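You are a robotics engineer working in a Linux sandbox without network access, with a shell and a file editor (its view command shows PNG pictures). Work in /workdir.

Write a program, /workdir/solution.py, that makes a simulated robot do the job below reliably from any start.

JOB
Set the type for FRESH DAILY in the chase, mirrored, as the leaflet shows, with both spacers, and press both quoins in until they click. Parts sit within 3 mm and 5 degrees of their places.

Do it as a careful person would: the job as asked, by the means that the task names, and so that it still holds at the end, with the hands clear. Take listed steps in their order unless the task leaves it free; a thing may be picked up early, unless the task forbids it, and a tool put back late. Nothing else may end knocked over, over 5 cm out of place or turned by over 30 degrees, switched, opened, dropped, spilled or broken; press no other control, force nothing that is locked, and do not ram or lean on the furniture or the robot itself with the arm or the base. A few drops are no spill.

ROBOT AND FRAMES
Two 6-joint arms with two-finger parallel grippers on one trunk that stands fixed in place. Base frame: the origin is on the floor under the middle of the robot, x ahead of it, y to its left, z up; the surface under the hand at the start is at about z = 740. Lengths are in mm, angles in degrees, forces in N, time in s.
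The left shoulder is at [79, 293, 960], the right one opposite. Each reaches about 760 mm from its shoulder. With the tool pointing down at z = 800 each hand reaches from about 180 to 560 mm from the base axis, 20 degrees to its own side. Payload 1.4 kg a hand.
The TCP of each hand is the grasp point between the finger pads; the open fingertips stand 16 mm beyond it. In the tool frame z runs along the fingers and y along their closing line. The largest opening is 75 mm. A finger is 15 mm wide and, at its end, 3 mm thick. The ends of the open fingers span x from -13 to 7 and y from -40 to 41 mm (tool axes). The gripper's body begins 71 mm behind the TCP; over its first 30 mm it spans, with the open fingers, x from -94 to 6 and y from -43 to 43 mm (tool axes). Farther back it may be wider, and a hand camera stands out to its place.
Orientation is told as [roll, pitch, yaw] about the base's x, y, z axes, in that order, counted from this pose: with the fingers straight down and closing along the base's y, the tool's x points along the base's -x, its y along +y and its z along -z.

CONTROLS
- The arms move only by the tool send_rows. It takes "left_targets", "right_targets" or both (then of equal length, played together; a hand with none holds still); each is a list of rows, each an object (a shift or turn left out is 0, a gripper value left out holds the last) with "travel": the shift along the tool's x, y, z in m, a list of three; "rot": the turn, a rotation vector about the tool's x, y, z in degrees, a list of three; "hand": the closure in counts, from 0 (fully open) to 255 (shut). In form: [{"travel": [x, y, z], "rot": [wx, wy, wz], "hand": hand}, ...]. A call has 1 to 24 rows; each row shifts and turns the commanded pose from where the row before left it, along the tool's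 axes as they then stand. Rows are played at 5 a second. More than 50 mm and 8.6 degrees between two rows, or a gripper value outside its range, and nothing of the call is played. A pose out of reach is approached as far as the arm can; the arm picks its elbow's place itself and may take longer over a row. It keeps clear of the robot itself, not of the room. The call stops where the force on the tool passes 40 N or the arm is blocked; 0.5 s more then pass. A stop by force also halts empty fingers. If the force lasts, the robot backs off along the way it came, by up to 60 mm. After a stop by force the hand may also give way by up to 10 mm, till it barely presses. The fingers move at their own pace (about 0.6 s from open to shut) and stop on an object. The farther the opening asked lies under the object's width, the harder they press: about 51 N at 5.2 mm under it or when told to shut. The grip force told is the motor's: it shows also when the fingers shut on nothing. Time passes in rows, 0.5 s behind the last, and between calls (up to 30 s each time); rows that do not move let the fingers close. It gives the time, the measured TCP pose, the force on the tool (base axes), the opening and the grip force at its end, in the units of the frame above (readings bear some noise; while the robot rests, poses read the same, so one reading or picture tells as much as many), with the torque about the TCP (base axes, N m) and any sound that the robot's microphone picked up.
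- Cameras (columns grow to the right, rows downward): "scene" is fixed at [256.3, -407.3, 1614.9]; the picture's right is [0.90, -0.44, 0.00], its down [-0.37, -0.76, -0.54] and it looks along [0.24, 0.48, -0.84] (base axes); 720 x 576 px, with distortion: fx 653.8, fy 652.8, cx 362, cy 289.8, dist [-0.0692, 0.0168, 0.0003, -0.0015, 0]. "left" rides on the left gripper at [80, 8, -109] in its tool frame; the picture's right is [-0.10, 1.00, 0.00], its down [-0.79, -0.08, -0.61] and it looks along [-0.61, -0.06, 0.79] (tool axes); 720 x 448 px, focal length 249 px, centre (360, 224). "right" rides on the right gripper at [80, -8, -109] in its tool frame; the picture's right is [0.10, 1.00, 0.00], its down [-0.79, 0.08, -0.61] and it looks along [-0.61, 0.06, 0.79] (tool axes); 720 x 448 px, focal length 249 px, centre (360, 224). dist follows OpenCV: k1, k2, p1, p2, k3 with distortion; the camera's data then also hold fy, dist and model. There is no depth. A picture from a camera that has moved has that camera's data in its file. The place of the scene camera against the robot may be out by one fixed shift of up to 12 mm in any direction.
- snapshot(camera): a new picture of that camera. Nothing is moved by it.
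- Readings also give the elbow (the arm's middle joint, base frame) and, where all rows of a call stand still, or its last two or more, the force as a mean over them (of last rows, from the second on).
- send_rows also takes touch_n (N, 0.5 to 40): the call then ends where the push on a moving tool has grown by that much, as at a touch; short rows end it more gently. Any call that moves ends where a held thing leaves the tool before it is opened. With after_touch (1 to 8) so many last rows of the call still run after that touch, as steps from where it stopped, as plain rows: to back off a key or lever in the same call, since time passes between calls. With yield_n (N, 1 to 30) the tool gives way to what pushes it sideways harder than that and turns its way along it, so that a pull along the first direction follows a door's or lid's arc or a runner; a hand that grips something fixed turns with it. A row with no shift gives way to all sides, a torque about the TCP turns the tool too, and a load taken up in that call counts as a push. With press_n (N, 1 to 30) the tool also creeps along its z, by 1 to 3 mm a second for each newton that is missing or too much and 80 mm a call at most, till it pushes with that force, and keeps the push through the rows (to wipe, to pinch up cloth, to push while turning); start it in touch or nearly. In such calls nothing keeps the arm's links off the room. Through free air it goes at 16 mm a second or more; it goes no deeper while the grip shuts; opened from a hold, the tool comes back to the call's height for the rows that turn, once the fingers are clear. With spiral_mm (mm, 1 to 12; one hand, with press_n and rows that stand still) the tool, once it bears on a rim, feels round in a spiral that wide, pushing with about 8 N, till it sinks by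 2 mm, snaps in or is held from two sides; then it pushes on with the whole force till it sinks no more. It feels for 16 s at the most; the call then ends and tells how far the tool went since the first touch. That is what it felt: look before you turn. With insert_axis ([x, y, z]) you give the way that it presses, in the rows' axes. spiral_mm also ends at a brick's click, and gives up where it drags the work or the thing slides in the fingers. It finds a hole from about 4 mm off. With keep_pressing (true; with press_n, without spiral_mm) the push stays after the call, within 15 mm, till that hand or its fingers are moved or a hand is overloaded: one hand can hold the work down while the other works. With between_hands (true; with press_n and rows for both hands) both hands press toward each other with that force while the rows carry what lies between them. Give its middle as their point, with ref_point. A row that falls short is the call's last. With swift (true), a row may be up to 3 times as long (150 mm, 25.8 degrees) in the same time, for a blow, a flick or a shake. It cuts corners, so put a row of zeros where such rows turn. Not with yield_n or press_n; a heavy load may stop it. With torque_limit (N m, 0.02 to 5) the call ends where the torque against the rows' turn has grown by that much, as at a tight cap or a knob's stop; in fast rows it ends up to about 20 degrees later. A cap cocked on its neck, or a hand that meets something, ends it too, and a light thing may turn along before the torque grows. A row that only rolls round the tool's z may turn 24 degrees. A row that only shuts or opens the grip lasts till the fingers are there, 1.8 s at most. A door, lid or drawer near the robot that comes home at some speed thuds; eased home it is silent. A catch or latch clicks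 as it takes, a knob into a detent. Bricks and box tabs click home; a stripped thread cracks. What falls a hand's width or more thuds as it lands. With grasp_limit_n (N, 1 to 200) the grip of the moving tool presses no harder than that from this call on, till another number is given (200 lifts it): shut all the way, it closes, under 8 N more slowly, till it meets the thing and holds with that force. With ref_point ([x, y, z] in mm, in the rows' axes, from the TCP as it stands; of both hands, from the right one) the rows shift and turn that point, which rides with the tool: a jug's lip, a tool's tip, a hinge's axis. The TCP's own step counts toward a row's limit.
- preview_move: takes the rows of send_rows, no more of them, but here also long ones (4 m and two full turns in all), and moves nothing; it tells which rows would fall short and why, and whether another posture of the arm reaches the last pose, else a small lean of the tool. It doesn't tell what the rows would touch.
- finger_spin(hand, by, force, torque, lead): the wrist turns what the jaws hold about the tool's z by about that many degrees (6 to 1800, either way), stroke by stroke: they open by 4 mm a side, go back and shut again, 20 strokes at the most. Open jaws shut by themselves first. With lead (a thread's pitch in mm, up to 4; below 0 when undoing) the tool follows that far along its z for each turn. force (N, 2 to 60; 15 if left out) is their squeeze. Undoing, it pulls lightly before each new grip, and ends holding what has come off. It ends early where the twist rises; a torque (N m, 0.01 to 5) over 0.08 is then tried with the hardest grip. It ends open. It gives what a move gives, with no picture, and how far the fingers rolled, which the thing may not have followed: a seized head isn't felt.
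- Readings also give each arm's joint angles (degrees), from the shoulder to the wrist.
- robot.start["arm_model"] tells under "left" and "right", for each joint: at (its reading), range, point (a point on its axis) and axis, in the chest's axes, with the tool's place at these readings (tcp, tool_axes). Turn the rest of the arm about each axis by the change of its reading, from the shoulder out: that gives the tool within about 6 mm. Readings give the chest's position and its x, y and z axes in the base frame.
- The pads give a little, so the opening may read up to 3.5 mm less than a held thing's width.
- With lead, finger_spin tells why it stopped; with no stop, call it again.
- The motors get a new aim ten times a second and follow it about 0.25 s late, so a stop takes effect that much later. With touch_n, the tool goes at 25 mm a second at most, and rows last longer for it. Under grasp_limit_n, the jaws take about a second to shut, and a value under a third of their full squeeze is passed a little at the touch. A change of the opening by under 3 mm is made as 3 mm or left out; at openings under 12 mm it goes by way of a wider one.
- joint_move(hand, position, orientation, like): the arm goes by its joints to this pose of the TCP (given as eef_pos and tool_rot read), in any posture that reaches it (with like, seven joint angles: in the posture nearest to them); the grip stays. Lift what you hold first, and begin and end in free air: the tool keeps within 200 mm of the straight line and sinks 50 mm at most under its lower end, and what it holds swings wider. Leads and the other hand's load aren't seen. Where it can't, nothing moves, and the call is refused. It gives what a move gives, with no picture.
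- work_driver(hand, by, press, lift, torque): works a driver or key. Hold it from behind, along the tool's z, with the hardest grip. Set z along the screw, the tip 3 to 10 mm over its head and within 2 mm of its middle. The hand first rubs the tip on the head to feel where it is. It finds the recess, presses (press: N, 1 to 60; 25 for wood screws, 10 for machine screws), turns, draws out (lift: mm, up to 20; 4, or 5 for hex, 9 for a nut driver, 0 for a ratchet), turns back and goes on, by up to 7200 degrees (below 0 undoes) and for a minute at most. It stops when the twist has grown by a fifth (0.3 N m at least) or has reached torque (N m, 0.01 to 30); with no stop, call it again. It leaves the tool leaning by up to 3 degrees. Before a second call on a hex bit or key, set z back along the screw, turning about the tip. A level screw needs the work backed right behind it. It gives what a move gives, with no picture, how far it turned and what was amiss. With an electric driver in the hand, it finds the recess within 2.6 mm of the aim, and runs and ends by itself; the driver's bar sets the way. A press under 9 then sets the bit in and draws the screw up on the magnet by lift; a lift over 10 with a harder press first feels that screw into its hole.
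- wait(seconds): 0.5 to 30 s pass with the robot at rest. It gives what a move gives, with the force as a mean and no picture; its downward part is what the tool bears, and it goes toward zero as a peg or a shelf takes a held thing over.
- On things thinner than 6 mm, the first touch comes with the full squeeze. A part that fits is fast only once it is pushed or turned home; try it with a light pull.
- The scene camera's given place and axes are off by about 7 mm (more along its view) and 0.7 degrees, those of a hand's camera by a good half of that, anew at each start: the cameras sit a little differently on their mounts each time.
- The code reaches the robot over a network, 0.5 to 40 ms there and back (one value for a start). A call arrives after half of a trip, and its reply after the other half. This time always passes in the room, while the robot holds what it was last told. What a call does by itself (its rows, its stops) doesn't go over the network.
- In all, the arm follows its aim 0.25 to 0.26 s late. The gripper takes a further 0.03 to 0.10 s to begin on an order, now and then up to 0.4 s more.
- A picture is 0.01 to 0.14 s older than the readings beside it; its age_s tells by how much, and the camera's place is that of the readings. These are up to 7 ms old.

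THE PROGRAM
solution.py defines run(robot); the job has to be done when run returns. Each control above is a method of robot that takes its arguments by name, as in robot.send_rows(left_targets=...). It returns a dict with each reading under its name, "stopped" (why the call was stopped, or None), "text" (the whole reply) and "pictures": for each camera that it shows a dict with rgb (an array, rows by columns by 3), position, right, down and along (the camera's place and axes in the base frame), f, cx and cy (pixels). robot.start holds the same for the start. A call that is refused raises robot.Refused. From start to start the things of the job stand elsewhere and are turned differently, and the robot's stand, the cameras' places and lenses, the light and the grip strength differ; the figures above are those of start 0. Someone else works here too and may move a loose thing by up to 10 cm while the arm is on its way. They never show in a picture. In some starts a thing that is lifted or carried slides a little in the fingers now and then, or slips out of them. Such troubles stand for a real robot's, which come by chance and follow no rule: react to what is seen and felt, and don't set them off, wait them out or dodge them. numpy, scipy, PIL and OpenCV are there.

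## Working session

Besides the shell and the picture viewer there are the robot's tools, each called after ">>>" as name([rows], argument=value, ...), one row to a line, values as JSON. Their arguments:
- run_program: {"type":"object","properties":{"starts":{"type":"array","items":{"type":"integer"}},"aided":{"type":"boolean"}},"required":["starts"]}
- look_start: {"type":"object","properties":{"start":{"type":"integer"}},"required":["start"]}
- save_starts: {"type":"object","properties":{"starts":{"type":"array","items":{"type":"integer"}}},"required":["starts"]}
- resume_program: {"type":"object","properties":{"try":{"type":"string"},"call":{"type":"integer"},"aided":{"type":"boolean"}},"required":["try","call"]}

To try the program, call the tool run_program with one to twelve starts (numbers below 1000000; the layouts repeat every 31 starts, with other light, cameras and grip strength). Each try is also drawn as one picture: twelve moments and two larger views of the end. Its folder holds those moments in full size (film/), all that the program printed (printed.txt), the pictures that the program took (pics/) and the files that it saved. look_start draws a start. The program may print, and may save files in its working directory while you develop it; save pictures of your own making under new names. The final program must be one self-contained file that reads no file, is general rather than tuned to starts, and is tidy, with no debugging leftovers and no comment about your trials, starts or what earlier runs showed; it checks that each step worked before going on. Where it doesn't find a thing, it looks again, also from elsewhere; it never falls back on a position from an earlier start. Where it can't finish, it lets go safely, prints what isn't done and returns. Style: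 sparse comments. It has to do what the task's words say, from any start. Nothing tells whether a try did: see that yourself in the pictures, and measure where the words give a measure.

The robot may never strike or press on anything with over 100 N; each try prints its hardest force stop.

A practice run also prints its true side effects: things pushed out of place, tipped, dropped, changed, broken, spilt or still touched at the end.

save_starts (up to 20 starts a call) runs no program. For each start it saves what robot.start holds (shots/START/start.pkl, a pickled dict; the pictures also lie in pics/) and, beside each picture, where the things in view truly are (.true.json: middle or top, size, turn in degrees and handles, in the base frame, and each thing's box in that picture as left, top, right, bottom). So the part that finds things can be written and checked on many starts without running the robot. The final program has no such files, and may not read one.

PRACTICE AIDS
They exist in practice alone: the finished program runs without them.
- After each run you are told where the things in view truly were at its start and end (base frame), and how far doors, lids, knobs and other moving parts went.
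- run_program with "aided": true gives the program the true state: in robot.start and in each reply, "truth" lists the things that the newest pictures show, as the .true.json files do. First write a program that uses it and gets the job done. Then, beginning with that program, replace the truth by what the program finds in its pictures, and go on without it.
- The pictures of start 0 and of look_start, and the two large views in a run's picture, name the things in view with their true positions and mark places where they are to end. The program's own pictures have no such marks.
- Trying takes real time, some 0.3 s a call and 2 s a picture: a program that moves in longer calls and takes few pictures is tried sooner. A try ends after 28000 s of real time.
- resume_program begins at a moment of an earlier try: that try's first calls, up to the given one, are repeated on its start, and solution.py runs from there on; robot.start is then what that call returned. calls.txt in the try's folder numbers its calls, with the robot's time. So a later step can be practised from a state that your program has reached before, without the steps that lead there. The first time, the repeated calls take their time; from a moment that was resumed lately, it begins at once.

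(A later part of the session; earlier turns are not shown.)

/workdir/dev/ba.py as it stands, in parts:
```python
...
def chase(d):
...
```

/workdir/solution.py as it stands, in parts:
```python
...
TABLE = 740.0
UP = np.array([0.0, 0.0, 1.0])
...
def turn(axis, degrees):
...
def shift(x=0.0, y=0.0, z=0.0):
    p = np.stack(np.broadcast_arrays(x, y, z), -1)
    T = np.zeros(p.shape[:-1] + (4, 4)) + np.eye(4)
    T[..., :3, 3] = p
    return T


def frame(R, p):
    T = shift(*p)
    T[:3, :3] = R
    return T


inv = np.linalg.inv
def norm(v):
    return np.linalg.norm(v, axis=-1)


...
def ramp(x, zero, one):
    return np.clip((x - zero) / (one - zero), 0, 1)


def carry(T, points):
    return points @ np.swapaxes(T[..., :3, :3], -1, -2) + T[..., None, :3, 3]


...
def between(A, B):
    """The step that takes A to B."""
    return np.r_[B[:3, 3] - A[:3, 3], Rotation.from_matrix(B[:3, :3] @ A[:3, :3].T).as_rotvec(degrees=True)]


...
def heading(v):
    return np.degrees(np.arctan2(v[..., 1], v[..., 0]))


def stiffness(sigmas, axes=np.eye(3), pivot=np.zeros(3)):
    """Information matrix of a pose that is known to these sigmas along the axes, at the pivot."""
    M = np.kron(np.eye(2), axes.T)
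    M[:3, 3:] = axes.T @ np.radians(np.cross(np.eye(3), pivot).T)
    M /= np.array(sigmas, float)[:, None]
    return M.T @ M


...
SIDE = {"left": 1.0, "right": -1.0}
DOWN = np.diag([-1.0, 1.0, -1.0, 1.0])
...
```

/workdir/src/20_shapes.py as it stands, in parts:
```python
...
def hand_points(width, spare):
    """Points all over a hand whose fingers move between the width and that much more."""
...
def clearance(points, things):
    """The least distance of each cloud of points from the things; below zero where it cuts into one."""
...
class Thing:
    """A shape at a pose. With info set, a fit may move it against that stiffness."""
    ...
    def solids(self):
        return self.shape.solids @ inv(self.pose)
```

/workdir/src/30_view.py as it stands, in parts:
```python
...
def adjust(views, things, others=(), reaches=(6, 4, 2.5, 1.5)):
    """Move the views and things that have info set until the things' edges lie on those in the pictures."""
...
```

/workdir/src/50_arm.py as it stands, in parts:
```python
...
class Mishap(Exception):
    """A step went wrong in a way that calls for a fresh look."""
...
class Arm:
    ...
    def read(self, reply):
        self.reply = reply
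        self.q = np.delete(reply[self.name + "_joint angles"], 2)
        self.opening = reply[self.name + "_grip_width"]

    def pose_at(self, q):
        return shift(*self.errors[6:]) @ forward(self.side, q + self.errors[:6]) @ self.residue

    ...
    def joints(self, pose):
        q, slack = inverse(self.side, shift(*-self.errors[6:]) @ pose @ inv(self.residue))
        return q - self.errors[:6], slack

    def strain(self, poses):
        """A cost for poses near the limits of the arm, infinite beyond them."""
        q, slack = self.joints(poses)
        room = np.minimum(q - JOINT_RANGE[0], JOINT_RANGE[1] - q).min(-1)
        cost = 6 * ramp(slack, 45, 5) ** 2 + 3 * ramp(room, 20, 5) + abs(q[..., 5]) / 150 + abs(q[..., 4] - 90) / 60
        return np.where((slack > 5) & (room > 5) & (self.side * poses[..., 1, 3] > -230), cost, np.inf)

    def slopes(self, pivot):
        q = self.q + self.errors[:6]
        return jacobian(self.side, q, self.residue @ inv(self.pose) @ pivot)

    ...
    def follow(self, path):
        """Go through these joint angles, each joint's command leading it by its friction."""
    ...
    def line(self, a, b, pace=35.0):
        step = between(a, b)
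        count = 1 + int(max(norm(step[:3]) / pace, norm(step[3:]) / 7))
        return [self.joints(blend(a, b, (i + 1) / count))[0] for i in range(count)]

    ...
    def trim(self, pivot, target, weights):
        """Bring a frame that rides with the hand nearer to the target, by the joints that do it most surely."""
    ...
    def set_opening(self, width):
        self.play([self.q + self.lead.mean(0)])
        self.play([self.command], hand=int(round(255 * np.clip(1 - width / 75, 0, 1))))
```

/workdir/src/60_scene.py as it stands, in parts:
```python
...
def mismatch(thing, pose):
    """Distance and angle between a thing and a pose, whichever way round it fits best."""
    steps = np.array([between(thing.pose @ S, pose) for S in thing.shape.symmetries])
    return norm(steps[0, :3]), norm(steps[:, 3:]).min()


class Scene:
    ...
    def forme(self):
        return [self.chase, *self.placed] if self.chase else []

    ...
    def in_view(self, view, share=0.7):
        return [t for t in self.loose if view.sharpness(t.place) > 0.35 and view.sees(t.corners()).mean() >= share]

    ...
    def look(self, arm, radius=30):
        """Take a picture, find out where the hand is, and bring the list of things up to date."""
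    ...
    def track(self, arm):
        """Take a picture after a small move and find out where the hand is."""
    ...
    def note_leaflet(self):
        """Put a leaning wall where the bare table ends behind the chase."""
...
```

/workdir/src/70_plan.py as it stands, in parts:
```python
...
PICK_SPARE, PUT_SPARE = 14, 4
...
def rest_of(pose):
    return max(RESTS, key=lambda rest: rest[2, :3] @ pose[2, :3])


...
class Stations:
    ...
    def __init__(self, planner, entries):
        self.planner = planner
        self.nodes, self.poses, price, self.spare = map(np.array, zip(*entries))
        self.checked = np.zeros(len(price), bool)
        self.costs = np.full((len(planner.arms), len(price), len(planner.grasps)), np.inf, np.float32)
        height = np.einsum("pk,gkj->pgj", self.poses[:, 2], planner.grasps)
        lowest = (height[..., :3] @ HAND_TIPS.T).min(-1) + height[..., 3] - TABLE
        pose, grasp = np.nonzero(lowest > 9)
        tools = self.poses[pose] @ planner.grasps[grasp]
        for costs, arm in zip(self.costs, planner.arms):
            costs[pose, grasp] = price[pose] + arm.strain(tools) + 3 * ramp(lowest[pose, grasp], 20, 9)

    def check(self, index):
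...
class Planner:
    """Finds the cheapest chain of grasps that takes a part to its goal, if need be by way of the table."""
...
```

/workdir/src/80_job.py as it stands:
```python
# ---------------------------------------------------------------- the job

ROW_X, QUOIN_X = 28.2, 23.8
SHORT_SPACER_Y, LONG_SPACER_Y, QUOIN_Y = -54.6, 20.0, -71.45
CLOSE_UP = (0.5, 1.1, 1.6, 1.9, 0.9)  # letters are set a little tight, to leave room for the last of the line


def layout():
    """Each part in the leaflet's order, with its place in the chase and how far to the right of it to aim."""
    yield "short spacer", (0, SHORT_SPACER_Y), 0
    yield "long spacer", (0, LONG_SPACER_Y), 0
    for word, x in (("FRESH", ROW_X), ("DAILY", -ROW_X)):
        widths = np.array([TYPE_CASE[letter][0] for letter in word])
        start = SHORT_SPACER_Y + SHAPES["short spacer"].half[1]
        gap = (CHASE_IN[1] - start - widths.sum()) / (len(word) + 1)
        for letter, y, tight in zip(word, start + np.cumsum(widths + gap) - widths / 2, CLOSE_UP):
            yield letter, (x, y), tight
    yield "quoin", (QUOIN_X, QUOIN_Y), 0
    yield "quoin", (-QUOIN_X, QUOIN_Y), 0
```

```bash
cd /workdir; python3 - <<'E'
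s=open('src/70_plan.py').read()
s=s.replace('''        for costs, arm in zip(self.costs, planner.arms):
            costs[pose, grasp] = price[pose] + arm.strain(tools) + 3 * ramp(lowest[pose, grasp], 20, 9)
''','''        tilt = np.degrees(np.arctan2(-tools[:, 2, 0], -tools[:, 2, 2]))
        poor_view = 0.6 * np.maximum(abs(tilt - 8) - 26, 0) * (self.nodes[pose] == planner.GOAL)
        for costs, arm in zip(self.costs, planner.arms):
            costs[pose, grasp] = price[pose] + arm.strain(tools) + poor_view + 3 * ramp(lowest[pose, grasp], 20, 9)
''')
open('src/70_plan.py','w').write(s)
E
cat >> src/80_job.py <<'E'


FLOOR = TABLE + BED
CRUISE, HOVER = 62.0, 45.0


def weights(tolerances, axes=np.eye(3)):
    return np.kron(np.eye(2), axes.T) / np.array(tolerances, float)[:, None]


def sole(part):
    """Points round the bottom of a part."""
    rest = rest_of(part.pose)
    a, b, c = abs(rest[:3, :3]) @ part.shape.half
    ring = np.array([(a, b, -c), (-a, b, -c), (-a, -b, -c), (a, -b, -c)])
    return carry(part.pose @ inv(rest), np.linspace(ring, np.roll(ring, 1, 0), 10, endpoint=False).reshape(-1, 3))


class Ledge:
    """The top of a wall or a part that another part has to get past on its way down."""

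    def __init__(self, planes):
        top = planes[planes[:, 2].argmax()]
        self.sides = planes[abs(planes[:, 2]) < 0.5]
        middle = np.linalg.lstsq(planes[:, :3], -planes[:, 3], rcond=None)[0]
        self.top = middle[2] - top @ np.r_[middle, 1]
        self.caution = 0.0

    def margin(self, points, way):
        passing = points + np.maximum(points[..., 2:] - self.top, 0) * way
        return (passing @ self.sides[:, :3].T + self.sides[:, 3]).max(-1).min(-1) - self.caution


def best_entry(part, way, ledges, wanted):
    """The pose near the part's from which it best clears the ledges going that way, and by how much."""
    offsets = PATCH[4:-4, 4:-4].reshape(-1, 3) * 0.3
    margins = np.array([ledge.margin(sole(part) + offsets[:, None], way) for ledge in ledges])
    best = np.argmin((np.maximum(np.reshape(wanted, (-1, 1)) - margins, 0) ** 2).sum(0) + 0.01 * norm(offsets) ** 2)
    return shift(*offsets[best]) @ part.pose, margins[:, best]


class Compositor:
    def __init__(self, robot):
        self.arms = [Arm(robot, name) for name in SIDE]
        self.scene = Scene()
        self.at_work = set(self.arms)

    def raised(self, arm, pose):
        points = hand_points(round(arm.opening), 0)
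        if arm.held:
            points = np.vstack([points, carry(arm.grip, CORNERS * arm.held.shape.half)])
        pose = shift(z=max(0, TABLE + CRUISE - carry(pose, points)[:, 2].min())) @ pose
        return shift(x=min(0, clearance(carry(pose, points), self.scene.walls) - 20)) @ pose

    def travel(self, arm, pose):
        """Go up, across over the top of the parts, and down."""
        path = arm.line(arm.pose, self.raised(arm, arm.pose), 18)
        arm.residue = np.eye(4)
        start, end = arm.pose_at(path[-1]), self.raised(arm, pose)
        a, b = path[-1], arm.joints(end)[0]
        count = 2 + int(max(norm(between(start, end)[:3]) / 38, norm(b - a) / 9))
        for t in np.linspace(0, 1, count + 1)[1:]:
            passing = arm.pose_at(a + t * (b - a))
            passing[2, 3] = start[2, 3] + t * (end[2, 3] - start[2, 3])
            path.append(arm.joints(self.raised(arm, passing))[0])
        arm.follow(path + arm.line(end, pose, 12))

    def park(self, arm):
        self.travel(arm, shift(300, 420 * arm.side, 970) @ turn("z", 25 * arm.side) @ DOWN)
        self.at_work.discard(arm)

    def engage(self, arm):
        for other in self.at_work - {arm}:
            self.park(other)
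        self.at_work.add(arm)

    def survey(self):
        for arm in self.arms[::-1]:
            self.engage(arm)
            for x, y, tilt in ((330, 230, 0), (440, 240, 18), (440, 20, 18), (310, 20, 0)):
                self.travel(arm, shift(x, y * arm.side + 30, 940) @ turn("y", -tilt) @ DOWN)
                self.scene.look(arm, 44)

    def watch(self, arm):
        view = self.scene.track(arm)
        if arm.held:
            self.check_grip(arm, view)
        return view

    def check_grip(self, arm, view):
        """Measure how the part sits between the fingers."""
        part, fits = arm.held, []
        if arm.opening < 6:
            raise Mishap(f"{part.kind} slipped out of the fingers")
        for play, reaches in ((0.6, (3, 2, 1.5)), (6, (14, 9, 6, 4, 2.5, 1.5))):
            part.pose = arm.pose @ arm.grip
            part.info = stiffness([play, 0.2, play, 0.3, 2 * play, 0.3], arm.pose[:3, :3], (arm.pose @ TIP)[:3, 3] - part.place)
            adjust([view], [part], self.scene.things, reaches)
            fits.append((part.support - 0.1 * len(fits), part.pose))
            if part.support > 0.6:
                break
        support, pose = max(fits, key=lambda fit: fit[0])
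        if support > 0.3:
            arm.grip = inv(arm.pose) @ pose
        part.pose = arm.pose @ arm.grip

    def steer(self, arm, target, scale, tries):
        """Bring the held part, or else the fingertips, to the target by sight; tells the miss in tolerances."""
        for left in range(tries, -1, -1):
            pivot = arm.held.pose if arm.held else arm.pose @ TIP
            error = between(pivot, target)
            miss = abs(scale @ error).max()
            if miss < 1 + 0.08 * (tries - left) or not left:
                return miss
            if norm(error[:3]) > 8 or norm(error[3:]) > 5:
                arm.go(target @ inv(pivot) @ arm.pose, 6)
            else:
                arm.trim(pivot, target, scale)
            self.watch(arm)

    def take(self, part, transfer):
        """Grip the part; tells whether it still lay as planned."""
        arm, planned = transfer.arm, part.pose
        hold = inv(part.pose) @ transfer.pick @ transfer.grasp @ TIP
        self.engage(arm)
        self.travel(arm, shift(z=HOVER) @ transfer.pick @ transfer.grasp)
        arm.set_opening(75)
        self.scene.look(arm)
        if part not in self.scene.loose or max(mismatch(part, planned)) > 6:
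            return False
        arm.set_opening(transfer.width + PICK_SPARE)
        target = part.pose @ hold
        axes = turn("z", heading(target[:3, 1]) - 90)[:3, :3]
        self.steer(arm, shift(z=18) @ target, weights([3, 2.2, 4, 1.5, 2, 2], axes), 4)
        if part.seen > 20 and part.support < 0.2:
            raise Mishap(f"{part.kind} is no longer where it was")
        if self.steer(arm, target, weights([1.3, 1.6, 1.0, 1.5, 2.2, 2.5], axes), 8) > 2.5:
            raise Mishap(f"the fingers did not get round {part.kind}")
        grip = inv(arm.pose) @ part.pose
        arm.set_opening(0)
        if not -5 < arm.opening - transfer.width < 1.5:
            arm.set_opening(max(arm.opening + 8, transfer.width + PICK_SPARE))
            raise Mishap(f"{part.kind} was not gripped by its faces")
        across = grip[:3, abs(inv(transfer.grasp)[1, :3]).argmax()]
        squared = Rotation.align_vectors([(0, np.sign(across[1]), 0)], [across])[0].as_matrix()
        arm.held, arm.grip = part, frame(squared @ grip[:3, :3], grip[:3, 3] * (1, 0, 1))
        self.scene.loose.remove(part)
        return True

    def release(self, arm, spare):
        part = arm.held
        width = 2 * abs(arm.grip[1, :3]) @ part.shape.half
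        arm.set_opening(width + spare)
        arm.held = None
        arm.go(shift(z=HOVER) @ arm.pose, 8)
        arm.set_opening(75)

    def bring(self, transfer, height):
        arm = transfer.arm
        self.travel(arm, shift(z=height) @ transfer.put @ inv(arm.grip))
        self.check_grip(arm, self.scene.look(arm))

    def put_down(self, transfer):
        arm, part = transfer.arm, transfer.arm.held
        self.bring(transfer, HOVER)
        self.steer(arm, shift(z=7) @ transfer.put, weights([4, 4, 4, 3, 3, 5]), 3)
        self.steer(arm, transfer.put, weights([5, 5, 1.5, 3, 3, 6]), 4)
        self.release(arm, PICK_SPARE)
        part.pose = settled(part, TABLE)
        self.scene.loose.append(part)
        self.scene.look(arm)

    def lower_in(self, arm, target):
        """Get the held part's bottom below the rim, each last stretch by the shoulder alone, whose arc is sure."""
        part, aimed = arm.held, Thing(arm.held.kind, target)
        ledges = [Ledge(planes) for thing in self.scene.forme for planes in thing.solids()]
        ledges = [ledge for ledge in ledges if ledge.margin(sole(aimed), -UP) < 6]
        tall = [ledge for ledge in ledges if ledge.top > FLOOR + 18]
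        low = [ledge for ledge in ledges if ledge not in tall]

        def entry(level, way, chosen, wanted):
            return best_entry(Thing(part.kind, shift(z=level - aimed.bottom) @ target), way, chosen, wanted)

        if tall:
            self.steer(arm, entry(FLOOR + 33, -UP, tall, 4.5)[0], weights([3, 2, 3.5, 1.3, 1.3, 1.3]), 5)
        self.steer(arm, entry(FLOOR + 19, -UP, ledges, [3 * (ledge in tall) for ledge in ledges])[0],
                   weights([3, 2.5, 3.5, 1.2, 1.2, 1.2]), 5)
        for _ in range(36):
            deepest = sole(part)[:, 2].mean() + aimed.bottom - sole(aimed)[:, 2].mean()
            if deepest < TABLE + RIM - 1.8:
                return
            slope = arm.slopes(part.pose)[:3, 1]
            way = slope / -slope[2]
            ahead = [ledge for ledge in low if ledge.top < max(deepest + 0.9, TABLE + RIM + 0.5)]
            level, stop = max(ledge.top for ledge in ahead), TABLE + RIM - 4
            aim, margins = entry(level + 1.8, way, ahead + tall, [1.6] * len(ahead) + [0.8] * len(tall))
            if margins[:len(ahead)].min() < 0.5 and level > TABLE + RIM + 1.5:
                ahead, stop = [ledge for ledge in ahead if ledge.top > TABLE + RIM + 1.5], TABLE + RIM + 1
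                aim, margins = entry(level + 1.8, way, ahead + tall, [1.6] * len(ahead) + [0.8] * len(tall))
            actual = np.array([ledge.margin(sole(part), way) for ledge in ahead])
            error = between(part.pose, aim)
            angle = np.degrees(0.6 / part.shape.half.max())
            if (actual > np.minimum(0.7, margins[:len(ahead)] - 0.35)).all() and norm(error[:2]) < 2.5 and norm(error[3:]) < 3.5:
                arm.jog(np.eye(6)[1] * (stop - deepest) / slope[2], learn=False)
                self.watch(arm)
                met = [ledge for ledge in ahead if abs(ledge.top - part.bottom) < 1]
                if met:
                    min(met, key=lambda ledge: ledge.margin(sole(part), way) + 2 * ledge.caution).caution += 0.35
            else:
                arm.trim(part.pose, aim, weights([0.6, 0.6, 1.0, 1.5 * angle, 1.5 * angle, angle]))
                self.watch(arm)
        raise Mishap(f"{part.kind} would not go in")

    def set_in(self, transfer):
        arm, part = transfer.arm, transfer.arm.held
        self.bring(transfer, HOVER)
        self.lower_in(arm, transfer.put)
        angle = np.degrees(0.6 / part.shape.half.max())
        self.steer(arm, transfer.put, weights([1.1, 0.6, 1.2, 2.5, 2.5, angle]), 7)
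        if part.kind == "quoin":
            self.press(arm)
        self.release(arm, PUT_SPARE)
        part.pose = settled(part, FLOOR)
        self.scene.placed.append(part)
        view = self.scene.look(arm)
        for thing in self.scene.placed:
            thing.info = stiffness([1.5, 1.5, 0.02, 0.02, 0.02, 2])
        view.info = stiffness([2, 2, 2, 1, 1, 1])
        adjust([view], self.scene.forme, self.scene.loose)

    def press(self, arm):
        start = arm.pose
        for depth in (10, 20, 30, 45, 60):
            arm.play(arm.line(start, shift(z=-depth) @ start, 100)[-1:] * 2)
            print(depth, arm.reply["text"], between(start, arm.pose))
            if "click" in arm.reply["text"]:
                break
        arm.play([arm.q + arm.lead.mean(0)])
        self.watch(arm)

    def recover(self):
        for arm in self.at_work:
            if arm.held and arm.opening < 6:
                arm.held = None
            arm.go(self.raised(arm, arm.pose), 12)
            if not arm.held:
                arm.set_opening(75)
            self.scene.look(arm)

    def compose(self, kind, goal):
        for _ in range(10):
            held = [arm.held for arm in self.arms if arm.held]
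            parts = held or [t for t in self.scene.loose if t.kind == kind]
            try:
                if not parts:
                    self.survey()
                    continue
                part = max(parts, key=lambda t: t.score)
                route = Planner(self.scene, self.arms, part, goal).route()
                if not route:
                    return False
                if held or self.take(part, route[0]):
                    if route[0].final:
                        self.set_in(route[0])
                        return True
                    self.put_down(route[0])
            except Mishap as mishap:
                print(f"Trying again: {mishap}")
                self.recover()
        return False

    def work(self):
        self.survey()
        self.scene.note_leaflet()
        for kind, (x, y), tight in layout():
            if not self.compose(kind, self.scene.chase.pose @ shift(x, y - tight, BED + SHAPES[kind].half[2])):
                print(f"Not done: {kind}")
                break
        for arm in list(self.at_work):
            self.park(arm)


def settled(part, floor):
    """The pose in which a part comes to lie flat."""
    rest = rest_of(part.pose)
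    yaw = heading((part.pose @ inv(rest))[:3, 0])
    return shift(*sole(part).mean(0)[:2], floor + abs(rest[2, :3]) @ part.shape.half) @ turn("z", yaw) @ rest


def run(robot):
    Compositor(robot).work()
E
cat > dev/hook.py <<'E'


# ---- development hooks
import pickle, time, traceback
np.set_printoptions(suppress=True, precision=1, linewidth=220)
_T = open('trace.txt', 'w', buffering=1); _V = []; _J = []; _N = [0]; _C = []
def _p(*a): print(*a, file=_T)
def _wrap(cls, name, before=None, after=None):
    f = getattr(cls, name)
    def g(*a, **k):
        s = before(*a, **k) if before else None
        try: r = f(*a, **k)
        except Mishap as e:
            if not hasattr(e, 'seen'): e.seen = 1; _p('  MISHAP in', name, e)
            raise
        if after: after(r, s, *a, **k)
        return r
    setattr(cls, name, g)
def _rel(sc, t):
    T = inv(sc.chase.pose) @ t.pose; T = min((T @ S for S in t.shape.symmetries), key=lambda M: -np.trace(M))
    d = between(np.eye(4), T); d[2] -= BED + t.shape.half[2]; return d
def _rec(tag):
    def f(view, s, sc, arm, *a):
        _V.append(dict(n=_N[0], tag=tag, arm=arm.name, pose=view.pose, q=arm.q, mount=arm.mount, opening=arm.opening, hand=view.riders[0].pose, balance=arm.balance,
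                       things=[(t.kind, t.pose, t.support, t.seen) for t in sc.things], nforme=len(sc.forme), held=arm.held and (arm.held.kind, arm.held.pose), truth=_N[1:]))
        if tag == 'look': _p(f'  #{_N[0]} look {arm.name} t={arm.reply["clock"]:.0f} corr', between(s, arm.pose), ' '.join(f'{t.kind[0]}{t.support*10:.0f}' for t in sc.in_view(view) + sc.forme[:1]), 'n', len(sc.loose))
        else: _p(f'    #{_N[0]} corr', between(s, arm.pose), f'ch{sc.chase.support:.2f}/{sc.chase.seen:.0f}', end='' if arm.held else '\n')
    return f
_wrap(Scene, 'look', lambda sc, arm, *a: arm.pose, _rec('look'))
_wrap(Scene, 'track', lambda sc, arm: arm.pose, _rec('track'))
def _grip(r, s, c, arm, view):
    _V[-1]['held'] = (arm.held.kind, arm.held.pose); d = between(s, arm.grip)
    _p(f' grip{arm.held.support:.2f}', d[[0, 2, 4]], 'at', _rel(c.scene, arm.held), 'F', np.array(arm.reply[arm.name + '_force']).round())
_wrap(Compositor, 'check_grip', lambda c, arm, view: arm.grip, _grip)
_wrap(Compositor, 'steer', None, lambda r, s, c, arm, target, *a: _p(f'   steer miss {r:.1f}', between(arm.held.pose if arm.held else arm.pose @ TIP, target)))
def _jog(r, s, arm, change, **k): _J.append(('jog', arm.name, change, arm.q - s, arm.q, arm.lead.copy(), arm.kick.copy())); _p('      jog', change, arm.q - s)
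_wrap(Arm, 'jog', lambda arm, *a, **k: arm.q, _jog)
_wrap(Arm, 'follow', lambda arm, *a, **k: arm.q, lambda r, s, arm, path: _J.append(('follow', arm.name, path[-1] - s, arm.q - s, arm.q, arm.lead.copy(), arm.kick.copy())))
def _desc(t):
    a, b = t.pick @ t.grasp, t.put @ t.grasp; f = lambda T: round(np.degrees(np.arctan2(-T[2, 0], -T[2, 2]))); l = lambda T: round(np.degrees(np.arccos(min(1, abs(T[2, :3]).max()))))
    return f"{t.arm.name} w{t.width} tilt {f(a)}/{l(t.pick)}>{f(b)}/{l(t.put)} from {t.pick[:3, 3]} to {t.put[:3, 3]}"
_wrap(Planner, 'route', None, lambda r, s, p: _p('PLAN', p.part.kind, ' ; '.join(map(_desc, r))))
_wrap(Compositor, 'set_in', None, lambda r, s, c, *a: _p('SET', ' '.join(f'{t.kind[0]}{_rel(c.scene, t)[[0, 1, 5]]}{t.support:.1f}' for t in c.scene.placed)))
_wrap(Compositor, '__init__', None, lambda r, s, c, *a: _C.append(c))
class _Stop(Exception): pass
class _Robot:
    def __init__(s, r): s.r = r; s.start = r.start; s.Refused = r.Refused
    def __getattr__(s, name):
        def f(**k):
            if _N[0] >= _MAXCALLS: raise _Stop()
            _N[0] += 1; r = getattr(s.r, name)(**k)
            if 'truth' in r: _N[1:] = [r['truth']]
            if r['stopped'] or any(w in r['text'] for w in ('click', 'thud', 'sound', 'heard')): _p('  TEXT', _N[0], r['stopped'], [l for l in r['text'].split('\n') if not l.startswith(('left_', 'right_', 'chest', 'clock'))])
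            return r
        return f
_run = run
def run(robot):
    try: _run(_Robot(robot))
    except _Stop: print('stopped by limit')
    except Exception: _p(traceback.format_exc()); print(traceback.format_exc()[-600:])
    finally:
        pickle.dump(dict(V=_V, J=_J), open('log.pkl', 'wb')); print('cpu', round(time.process_time()))
E
cat > dev/build.sh <<'E'
#!/bin/bash
# usage: build.sh [maxcalls] [extra.py]   (no args: final program)
cd /workdir
python3 - "$@" <<'P'
import glob,sys
s='\n\n'.join(open(f).read().strip('\n')+'\n' for f in sorted(glob.glob('src/*.py')))
if sys.argv[1:]:
    s+=f'\n_MAXCALLS = {sys.argv[1]}\n'+open('dev/hook.py').read()+''.join(open(f).read() for f in sys.argv[2:])
open('solution.py','w').write(s);compile(s,'s','exec');print(s.count('\n'),'lines')
P
E
chmod +x dev/build.sh; bash dev/build.sh 200
```

```text
1569 lines
```

>>> run_program(starts=[28], aided=true)

```text
start 28: the program ran to its end; ended at 39 s after 26 calls; force stops 0; side effects: none; picture: runs/011_start28/film.png
truly, at the start (base frame, mm): letter f block middle [294.0, -160.0, 754.0], turned 4.0 degrees; letter r block middle [267.0, 171.0, 754.0], turned -167.0 degrees; letter e block middle [291.0, -313.0, 754.0], turned -47.0 degrees; letter s block middle [262.0, 51.0, 754.0], turned -15.0 degrees; letter h block middle [229.0, 259.0, 754.0], turned -67.0 degrees; letter d block middle [605.0, 165.0, 754.0], turned 16.0 degrees; letter a block middle [338.0, 51.0, 754.0], turned 17.0 degrees; letter i block middle [389.0, -330.0, 754.0], turned -96.0 degrees; letter l block middle [234.0, 114.0, 754.0], turned 13.0 degrees; letter y block middle [473.0, 117.0, 754.0], turned 40.0 degrees; long spacer middle [261.0, -94.0, 746.0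], turned 19.0 degrees; short spacer middle [508.0, 196.0, 746.0], turned -74.0 degrees; spring quoin middle [537.0, -259.0, 749.0], turned 155.0 degrees; spring quoin middle [351.0, -163.0, 749.0], turned -114.0 degrees; letter p block middle [245.0, -248.0, 754.0], turned -90.0 degrees; letter t block middle [320.0, 157.0, 754.0], turned -96.0 degrees
truly, at the end (base frame, mm): letter f block middle [294.0, -160.0, 754.0], turned 4.0 degrees; letter r block middle [267.0, 171.0, 754.0], turned -167.0 degrees; letter e block middle [291.0, -313.0, 754.0], turned -47.0 degrees; letter s block middle [262.0, 51.0, 754.0], turned -15.0 degrees; letter h block middle [229.0, 259.0, 754.0], turned -67.0 degrees; letter d block middle [605.0, 165.0, 754.0], turned 16.0 degrees; letter a block middle [338.0, 51.0, 754.0], turned 17.0 degrees; letter i block middle [389.0, -330.0, 754.0], turned -96.0 degrees; letter l block middle [234.0, 114.0, 754.0], turned 13.0 degrees; letter y block middle [473.0, 117.0, 754.0], turned 40.0 degrees; long spacer middle [261.0, -94.0, 746.0], turned 19.0 degrees; short spacer middle [508.0, 196.0, 746.0], turned -74.0 degrees; spring quoin middle [537.0, -259.0, 749.0], turned 155.0 degrees; spring quoin middle [351.0, -163.0, 749.0], turned -114.0 degrees; letter t block middle [320.0, 157.0, 754.0], turned -96.0 degrees; letter p block middle [245.0, -248.0, 754.0], turned -90.0 degrees
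 in steer
    self.watch(arm)
    ~~~~~~~~~~^^^^^
  File "solution.py", line 1299, in watch
    view = self.scene.track(arm)
  File "solution.py", line 1523, in g
    if after: after(r, s, *a, **k)
              ~~~~~^^^^^^^^^^^^^^^
  File "solution.py", line 1534, in f
    else: _p(f'    #{_N[0]} corr', between(s, arm.pose), f'ch{sc.chase.support:.2f}/{sc.chase.seen:.0f}', end='' if arm.held else '\n')
          ~~^^^^^^^^^^^^^^^^^^^^^^^^^^^^^^^^^^^^^^^^^^^^^^^^^^^^^^^^^^^^^^^^^^^^^^^^^^^^^^^^^^^^^^^^^^^^^^^^^^^^^^^^^^^^^^^^^^^^^^^^^^^
TypeError: _p() got an unexpected keyword argument 'end'

cpu 4
```

```bash
cd /workdir; head -c 7000 $(ls -d runs/* | tail -1)/trace.txt
```

```text
  #3 look right t=6 corr [-5.3 -2.1  7.4 -0.2 -1.  -0. ] L4 I8 A7 T7 F6 S7 E7 q5 q6 c9 n 10
  #5 look right t=9 corr [-2.2  2.2 -1.4  0.2 -0.5  0.2] q5 Y8 c9 n 10
  #7 look right t=12 corr [ 3.9  8.  -6.3 -0.6  1.  -0.2] q5 s6 Y9 D6 c9 n 11
  #9 look right t=14 corr [-1.5  2.3 -1.5 -0.3 -0.9 -0.1] I7 A7 T7 F7 S8 E7 q5 q5 R7 L7 H7 c9 n 14
  #12 look left t=21 corr [-10.7   9.1   5.6  -0.7   0.3  -2.8] A8 T8 F8 S8 q6 s9 R9 L8 c9 n 14
  #14 look left t=24 corr [-2.6  1.5 -2.4 -0.1 -0.1 -0.7] s9 Y9 D8 c9 n 14
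  #16 look left t=27 corr [ 2.6 -2.4 -0.7  0.2  0.  -0.2] q6 s9 Y9 D8 c9 n 14
  #18 look left t=30 corr [ 2.8 -2.3 -0.2 -0.2 -0.4 -0.1] I8 A8 T8 F8 S9 E7 q6 R8 L8 P8 c9 n 15
PLAN short spacer left w14 tilt 34/0>34/0 from [501.6 203.4 746.5] to [ 438.  -130.9  753.5]
  #22 look left t=35 corr [-0.6  1.4 -3.1  0.5  0.7 -0.4] s8 Y8 c9 n 15
Traceback (most recent call last):
  File "solution.py", line 1565, in run
    try: _run(_Robot(robot))
         ~~~~^^^^^^^^^^^^^^^
  File "solution.py", line 1505, in run
    Compositor(robot).work()
    ~~~~~~~~~~~~~~~~~~~~~~^^
  File "solution.py", line 1490, in work
    if not self.compose(kind, self.scene.chase.pose @ shift(x, y - tight, BED + SHAPES[kind].half[2])):
           ~~~~~~~~~~~~^^^^^^^^^^^^^^^^^^^^^^^^^^^^^^^^^^^^^^^^^^^^^^^^^^^^^^^^^^^^^^^^^^^^^^^^^^^^^^^
  File "solution.py", line 1476, in compose
    if held or self.take(part, route[0]):
               ~~~~~~~~~^^^^^^^^^^^^^^^^
  File "solution.py", line 1348, in take
    self.steer(arm, shift(z=18) @ target, weights([3, 2.2, 4, 1.5, 2, 2], axes), 4)
    ~~~~~~~~~~^^^^^^^^^^^^^^^^^^^^^^^^^^^^^^^^^^^^^^^^^^^^^^^^^^^^^^^^^^^^^^^^^^^^^
  File "solution.py", line 1519, in g
    try: r = f(*a, **k)
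             ~^^^^^^^^^
  File "solution.py", line 1333, in steer
    self.watch(arm)
    ~~~~~~~~~~^^^^^
  File "solution.py", line 1299, in watch
    view = self.scene.track(arm)
  File "solution.py", line 1523, in g
    if after: after(r, s, *a, **k)
              ~~~~~^^^^^^^^^^^^^^^
  File "solution.py", line 1534, in f
    else: _p(f'    #{_N[0]} corr', between(s, arm.pose), f'ch{sc.chase.support:.2f}/{sc.chase.seen:.0f}', end='' if arm.held else '\n')
          ~~^^^^^^^^^^^^^^^^^^^^^^^^^^^^^^^^^^^^^^^^^^^^^^^^^^^^^^^^^^^^^^^^^^^^^^^^^^^^^^^^^^^^^^^^^^^^^^^^^^^^^^^^^^^^^^^^^^^^^^^^^^^
TypeError: _p() got an unexpected keyword argument 'end'
```

```bash
cd /workdir; sed -i 's/def _p(\*a): print(\*a, file=_T)/def _p(*a, **k): print(*a, file=_T, **k)/; s/except Exception: _p(traceback.format_exc()); print(traceback.format_exc()\[-600:\])/except Exception: e = "\\n".join(l for l in traceback.format_exc().split("\\n") if "^^" not in l and "~~" not in l); _p(e[-900:]); print(e[-200:])/' dev/hook.py; sed -i 's/((330, 230, 0), (440, 240, 18), (440, 20, 18), (310, 20, 0))/((290, 250, -5), (440, 250, 15), (440, 30, 15), (290, 50, -5))/' src/80_job.py; bash dev/build.sh 200
```

```text
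1569 lines
```

>>> run_program(starts=[28], aided=true)

```text
start 28: the program ran to its end; ended at 189 s after 200 calls; force stops 0; side effects: none; picture: runs/012_start28/film.png
truly, at the start (base frame, mm): letter f block middle [294.0, -160.0, 754.0], turned 4.0 degrees; letter r block middle [267.0, 171.0, 754.0], turned -167.0 degrees; letter e block middle [291.0, -313.0, 754.0], turned -47.0 degrees; letter s block middle [262.0, 51.0, 754.0], turned -15.0 degrees; letter h block middle [229.0, 259.0, 754.0], turned -67.0 degrees; letter d block middle [605.0, 165.0, 754.0], turned 16.0 degrees; letter a block middle [338.0, 51.0, 754.0], turned 17.0 degrees; letter i block middle [389.0, -330.0, 754.0], turned -96.0 degrees; letter l block middle [234.0, 114.0, 754.0], turned 13.0 degrees; letter y block middle [473.0, 117.0, 754.0], turned 40.0 degrees; long spacer middle [261.0, -94.0, 746.0], turned 19.0 degrees; short spacer middle [508.0, 196.0, 746.0], turned -74.0 degrees; spring quoin middle [537.0, -259.0, 749.0], turned 155.0 degrees; spring quoin middle [351.0, -163.0, 749.0], turned -114.0 degrees; letter p block middle [245.0, -248.0, 754.0], turned -90.0 degrees; letter t block middle [320.0, 157.0, 754.0], turned -96.0 degrees
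truly, at the end (base frame, mm): letter f block middle [467.0, -114.0, 762.0], turned -90.0 degrees; letter r block middle [267.0, 171.0, 754.0], turned -167.0 degrees; letter e block middle [291.0, -313.0, 754.0], turned -47.0 degrees; letter s block middle [262.0, 51.0, 754.0], turned -15.0 degrees; letter h block middle [229.0, 259.0, 754.0], turned -67.0 degrees; letter d block middle [605.0, 165.0, 754.0], turned 16.0 degrees; letter a block middle [338.0, 51.0, 754.0], turned 17.0 degrees; letter i block middle [389.0, -330.0, 754.0], turned -96.0 degrees; letter l block middle [234.0, 114.0, 754.0], turned 13.0 degrees; letter y block middle [473.0, 117.0, 754.0], turned 40.0 degrees; long spacer middle [438.0, -58.0, 754.0], turned 89.0 degrees; short spacer middle [441.0, -132.0, 754.0], turned -90.0 degrees; spring quoin middle [537.0, -259.0, 749.0], turned 155.0 degrees; spring quoin middle [351.0, -163.0, 749.0], turned -114.0 degrees; letter t block middle [320.0, 157.0, 754.0], turned -96.0 degrees; green work t-shirt middle [485.0, 553.0, 781.0], its own corners (two of the hem, then the upper outer ends) [[349.0, 597.0, 742.0], [485.0, 571.0, 741.0], [399.0, 476.0, 743.0], [415.0, 631.0, 741.0]], the middle of its top edge [624.0, 544.0, 749.0], 13% lying open
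Trying again: the fingers did not get round R
stopped by limit
cpu 10
```

```bash
cd /workdir; tail -n +9 $(ls -d runs/* | tail -1)/trace.txt | tr -s ' ' | head -c 6000
```

```text
PLAN short spacer left w14 tilt 34/0>34/0 from [500.4 199.1 746.5] to [ 436.8 -133.3 753.5]
 #22 look left t=36 corr [ 2.4 0.7 -1.5 0.5 0.7 -0.7] D6 Y8 s8 c9 n 16
 #26 corr [ 0.5 -1. 0.9 0.1 -0.1 -0.1] ch0.62/6
 steer miss 0.6 [ 0.6 1.5 -1.6 -0.1 0.2 0.1]
 #28 corr [-0.5 0.8 -0.7 0.1 -0. 0. ] ch0.55/2
 jog [0. 0. 0. 0. 0.5 0.7] [ 0. -0.1 0. 0. 0.7 0.7]
 #30 corr [-0.3 -0.1 -0.8 -0. 0. -0.1] ch0.00/0
 steer miss 0.5 [ 0.8 -0.5 -0.3 -0.3 0.3 -0.8]
 #34 look left t=48 corr [ 1.8 -5.9 -3. 0.6 -0.1 -0.5] c9 n 15
 grip0.63 [-0.1 0. 0.3] at [ 0.5 -69.8 44.2 -0.6 -0.5 -0.9] F [ 1. -1. 3.]
 #36 corr [-2. -0.3 -2.5 0. 0.1 -0.1] ch0.85/329 grip0.68 [ 0.3 0.3 -0. ] at [ -6.8 -52.4 10. 1. 0.7 -0.4] F [ 7. -13. -1.]
 #38 corr [ 0.7 0.3 0.1 0. -0. 0.1] ch0.83/358 grip0.70 [ 0. 0.1 -0. ] at [ 0.9 -53.7 16.7 0.2 0.2 0.2] F [-1. -0. -4.]
 steer miss 0.7 [-0.9 -0.9 2.3 -0.2 -0.2 -0.2]
 jog [ 0. 0.3 0. 0. -0.6 0.8] [ 0.1 0.1 0.2 0. -0.9 0.9]
 #40 corr [ 0.9 0.2 1.2 -0.1 -0.1 0. ] ch0.85/353 grip0.69 [-0.1 0. -0.1] at [ -1.9 -55.5 15. -0.6 0.9 0.6] F [ 3. -4. 0.]
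 jog [ 0. 0.4 0. -0.6 0.4 -0.8] [-0.1 0. 0.2 -0.5 0.3 -0.9]
 #42 corr [-0.8 -0.5 -0. -0.1 0.1 -0. ] ch0.85/353 grip0.69 [-0.2 -0.1 -0.3] at [ -0.6 -55. 14.9 -0.3 0.3 0.1] F [-3. 3. 1.]
 jog [0. 0.2 0. 0. 0. 0.5] [ 0. 0.3 0. 0. -0.1 0.5]
 #44 corr [ 0.2 0.3 -0.1 0.1 -0.1 -0.1] ch0.84/345 grip0.61 [-0. 0. 0.] at [ -1.1 -54.4 11.9 -0.3 0.4 0.4] F [-0. 2. -0.]
 jog [ 0. 0. 0. -0.2 0. 0. ] [ 0.1 0. 0. -0.1 0. 0. ]
 #46 corr [ 0.7 0.7 0.1 -0.1 -0. 0.1] ch0.84/346 grip0.63 [-0.1 -0. -0.1] at [ -0.8 -54.7 12.2 -0.4 0.3 0.4] F [ 1. -0. -1.]
 jog [ 0. 0. 0. 0. 0. -0.] [ 0. 0. 0.3 -0.2 0. 0. ]
 #48 corr [ 0.1 0.1 -0. 0.1 0. 0. ] ch0.84/343 grip0.68 [0.1 0.1 0.2] at [ -1.2 -54. 10.6 -0.3 0.6 0.4] F [ 4. -8. -0.]
 jog [ 0. 0. 0. -0.4 0. 0. ] [ 0. 0. 0. -0.2 0. 0. ]
 #50 corr [-0.1 0. -0.1 0. -0. 0. ] ch0.84/343 grip0.65 [0. 0.1 0.1] at [ -0.8 -54.7 10.7 -0.4 0.5 0.4] F [ 2. -3. -0.]
 jog [0. 0.5 0. 0. 0. 0. ] [0. 0.1 0.1 0. 0. 0. ]
 #52 corr [ 0.4 -0.5 0.8 -0.1 -0.1 0. ] ch0.84/341 grip0.70 [0. 0.1 0. ] at [ -0.9 -54.4 9.9 -0.3 0.6 0.4] F [ 1. -2. 0.]
 jog [ 0. -0.2 0. -0.2 0. -0.6] [-0.1 -0.1 0.3 -0.4 0. -0.7]
 #54 corr [-0.9 -0.4 -1. 0. 0.1 -0. ] ch0.84/338 grip0.76 [0. 0. 0.1] at [ -0.8 -54.1 8.6 -0.1 0.6 -0.1] F [ 4. -7. -1.]
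 jog [ 0. -0.3 0. 0. 0. 0. ] [ 0. -0.6 1.2 -1. 0. 0.4]
 #56 corr [-0.3 0.2 -0.4 0.1 0. -0. ] ch0.84/336 grip0.73 [0. 0. 0.] at [ -1.2 -53.9 8.6 -0.5 0.5 0.2] F [ 6. -10. -1.]
 jog [ 0. -0.3 0. -0.2 0.1 -0.5] [ 0. 0. 0.9 -1.3 0. -0.5]
 #58 corr [ 0.2 -0.2 0.1 -0.1 -0. 0. ] ch0.82/328 grip0.69 [-0.1 -0. -0.1] at [ -0.6 -54.3 5.5 -0.6 0.1 -0.2] F [ 4. -10. -0.]
 jog [-1.4 0. 0. 0. -4.2 0.3] [-0.9 0. 0.7 -0.9 -3. 0.2]
 #60 corr [ 0.3 0.5 0.7 0.2 -0.2 0. ] ch0.82/330 grip0.71 [-0.3 -0.3 -1.3] at [ -0.7 -54.5 1.3 -2.4 0.8 -0.2] F [ 0. -5. 1.]
 jog [0. 0. 0. 0. 0. 0.1] [0. 0. 0. 0. 0.2 0. ]
 #62 corr [-0.3 -0.5 -0.2 -0.1 0.1 -0. ] ch0.82/326 grip0.69 [-0.1 -0.1 -0.2] at [ -0.5 -54.6 1.4 -2.3 0.5 -0.1] F [ 2. -5. 1.]
 steer miss 1.1 [ 0.5 0. -1.4 2.3 -0.5 0.1]
 #68 look left t=72 corr [ 0.2 -0.7 0.4 0.2 0.1 0.4] c8 n 15
SET s[ -1.8 -54.5 -0.4]0.8
PLAN long spacer right w18 tilt 0/0>0/0 from [252.6 -94.2 746.5] to [436.3 -58.7 753.5]
 #73 look right t=82 corr [-7.7 -3. 0.5 -0. -1.3 -0.3] F7 S7 L7 P7 l8 R6 H7 q5 c10 n 15
 #77 corr [-0. 0.3 0.2 0.1 -0.1 -0. ] ch0.33/29
 jog [ 0.2 -0.3 0. -0.4 -0.1 0.3] [ 0.1 -1.1 0.1 -0.2 -0.2 0.3]
 #79 corr [ 0.5 -0.1 -0.4 -0.1 -0. 0.1] ch0.36/43
 steer miss 0.8 [-1.3 -0.5 -3.1 -0.6 0.6 0. ]
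 #81 corr [-0. -0.3 -0.1 0.1 0.1 -0.1] ch0.17/24
 jog [ 0. -0.4 0. -0.2 0. 0.4] [ 0. -0.2 0. -0.5 0. 0.3]
 #83 corr [-0.1 -0.2 -0.5 -0. 0. 0. ] ch0.21/26
 jog [ 0. -0.3 0. 0.3 -0.1 -0.2] [-0.1 -0.1 0. 0. -0.2 0. ]
 #85 corr [-0.4 0.1 0.1 -0.1 0. 0.1] ch0.23/27
 steer miss 1.0 [-0.5 -0.6 1. -0.2 0.1 0.3]
 #89 look right t=98 corr [ 1.5 -3.1 0.9 0.1 -0.7 -0.1] S6 L7 c9 n 14
 grip0.55 [ 0.1 -0.3 -0.8] at [ 3.5 17.4 49.5 1.1 -1.2 -0.4] F [-0. 1. 2.]
 #91 corr [ 1.2 -2.9 -1.4 -0.1 -0. -0.1] ch0.91/229 grip0.71 [ 0. -0.1 0. ] at [ 1.9 16.3 17.4 0. 0.1 -0.2] F [-9. -7. 2.]
 jog [ 0.5 -0.2 0. 0. 0. 0.3] [ 0.7 -0.1 0.2 -0.1 -0.1 0.2]
 #93 corr [-1. 2.9 0.3 0.1 0. 0.2] ch0.91/231 grip0.69 [-0.1 -0.1 0.1] at [-2.8 24. 17.7 0.1 0.2 0.5] F [ 6. 6. -0.]
 jog [-0.5 -0.1 0. 0. 0.2 0. ] [-1.2 0. 0.2 0.1 0.4 0. ]
 #95 corr [ 1.6 -2.9 -0.5 -0.2 -0. -0.3] ch0.88/237 grip0.77 [ 0.1 -0.1 -0. ] at [ 3.3 11. 16.8 -0.6 0.2 -1. ] F [ 2. 1. -1.]
 #97 corr [ 0.6 -0.2 -0.1 -0.1 -0. -0. ] ch0.91/230 grip0.70 [ 0. -0. -0.] at [ 0.7 15.4 16.9 -0.4 0.5 -0.5] F [ 3. 2. -3.]
 jog [ 0.5 -0.3 0. -0.2 0. 0. ] [ 0.5 0.1 -0.1 0. 0.2 0. ]
 #99 corr [-2. 2.7 0.4 0.2 0.1 0.3] ch0.90/230 grip0.72 [-0. -0. 0.1] at [-2.8 21.2 17.2 -0.4 0.5 0.3] F [ 0. 1. -0.]
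 steer miss 0.9 [ 2.8 -1.2 1.8 0.4 -0.5 -0.3]
 jog [-0.5 0.2 0. -1. 0. 0. ] [-0.7 0.3 0. -0.6 0. 0. ]
 #101 corr [ 0.8 -1.6 0.5 -0. -0. -0.2] ch0.91/229 grip0.75 [ 0. -0. 0.1] at [ 2.3 15.9 15.1 -0.3 0.3 -0.5] F [-4. -2. -0.]
 jog [ 0.5 0. 0. -0.4 0. -0. ] [ 0.5 -0.1 0. -0.1 0. -0.1]
 #103 corr [-0.4 1.2 -0.7 0.1 0. 0.2] ch0.91/227 grip0.77 [-0. -0. 0.] at [ 0.4 21. 15.1 -0.2 0.3 0.3] F [-2. -0. -0.]
 jog [ 0. 0. 0. -0.2 0.4 0. ] [ 0. 0. 0. -0.2 0.4 0. ]
 #105 corr [-0.2 -0.1 -0. -0.1 0. 0. ] ch0.91/229 grip0.76 [ 0. -0. 0.] at [ 1.7 20.4 15.2 -0.4 -0. 0.3] F [4. 2. 0.]
 jog [0. 0. 0. 0. 0. 0.1] [0. 0. 0. 0. 0. 0.1]
 #107 corr [ 0.1 -0. 0. 0. 0. 0. ] ch0.90/229 grip0.77 [ 0. -0. -0.] at [ 1.7 20.4 15.3 -0.4 0.1 0.2] F [1. 1. 1.]
 jog [0. 0. 0. 0. 0. 0.1] [0. 0. 0. 0. 0. 0.]
 #109 corr [ 0. -0. 0. -0. 0. -0.1] ch0.90/229 grip0.76 [0. 0. 0.] at [ 1.7 20.4 15.3 -0.5 0.2 0.1] F [1. 0. 0.]
 jog [0. 1.2 0. 0. 0. 0. ] [ 0. 1.3 -0.1 -0.2 0.1 0. ]
 #111 corr [ 0.6 0.1 0.8 0.1 -0. -0. ] ch0.87/230 grip0.76 [-0.2 0.1 -0. ] at [-0. 18.5 6.6 -1. 0.9 0.2] F [-7. -6. 2.]
 jog [ 0. 0.8 0. -0.9 -0.3 0.2] [-0.1 0.6 0. -0.6 -0.2 0.1]
 #113 corr [-0.4 0.7 0.1 0.1 0. 0.1] ch0.88/229 grip0.79 [ 0.1 0.1 -0.5] at [-0.1 19.2 1.6 -0.3 1.2 -0
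```

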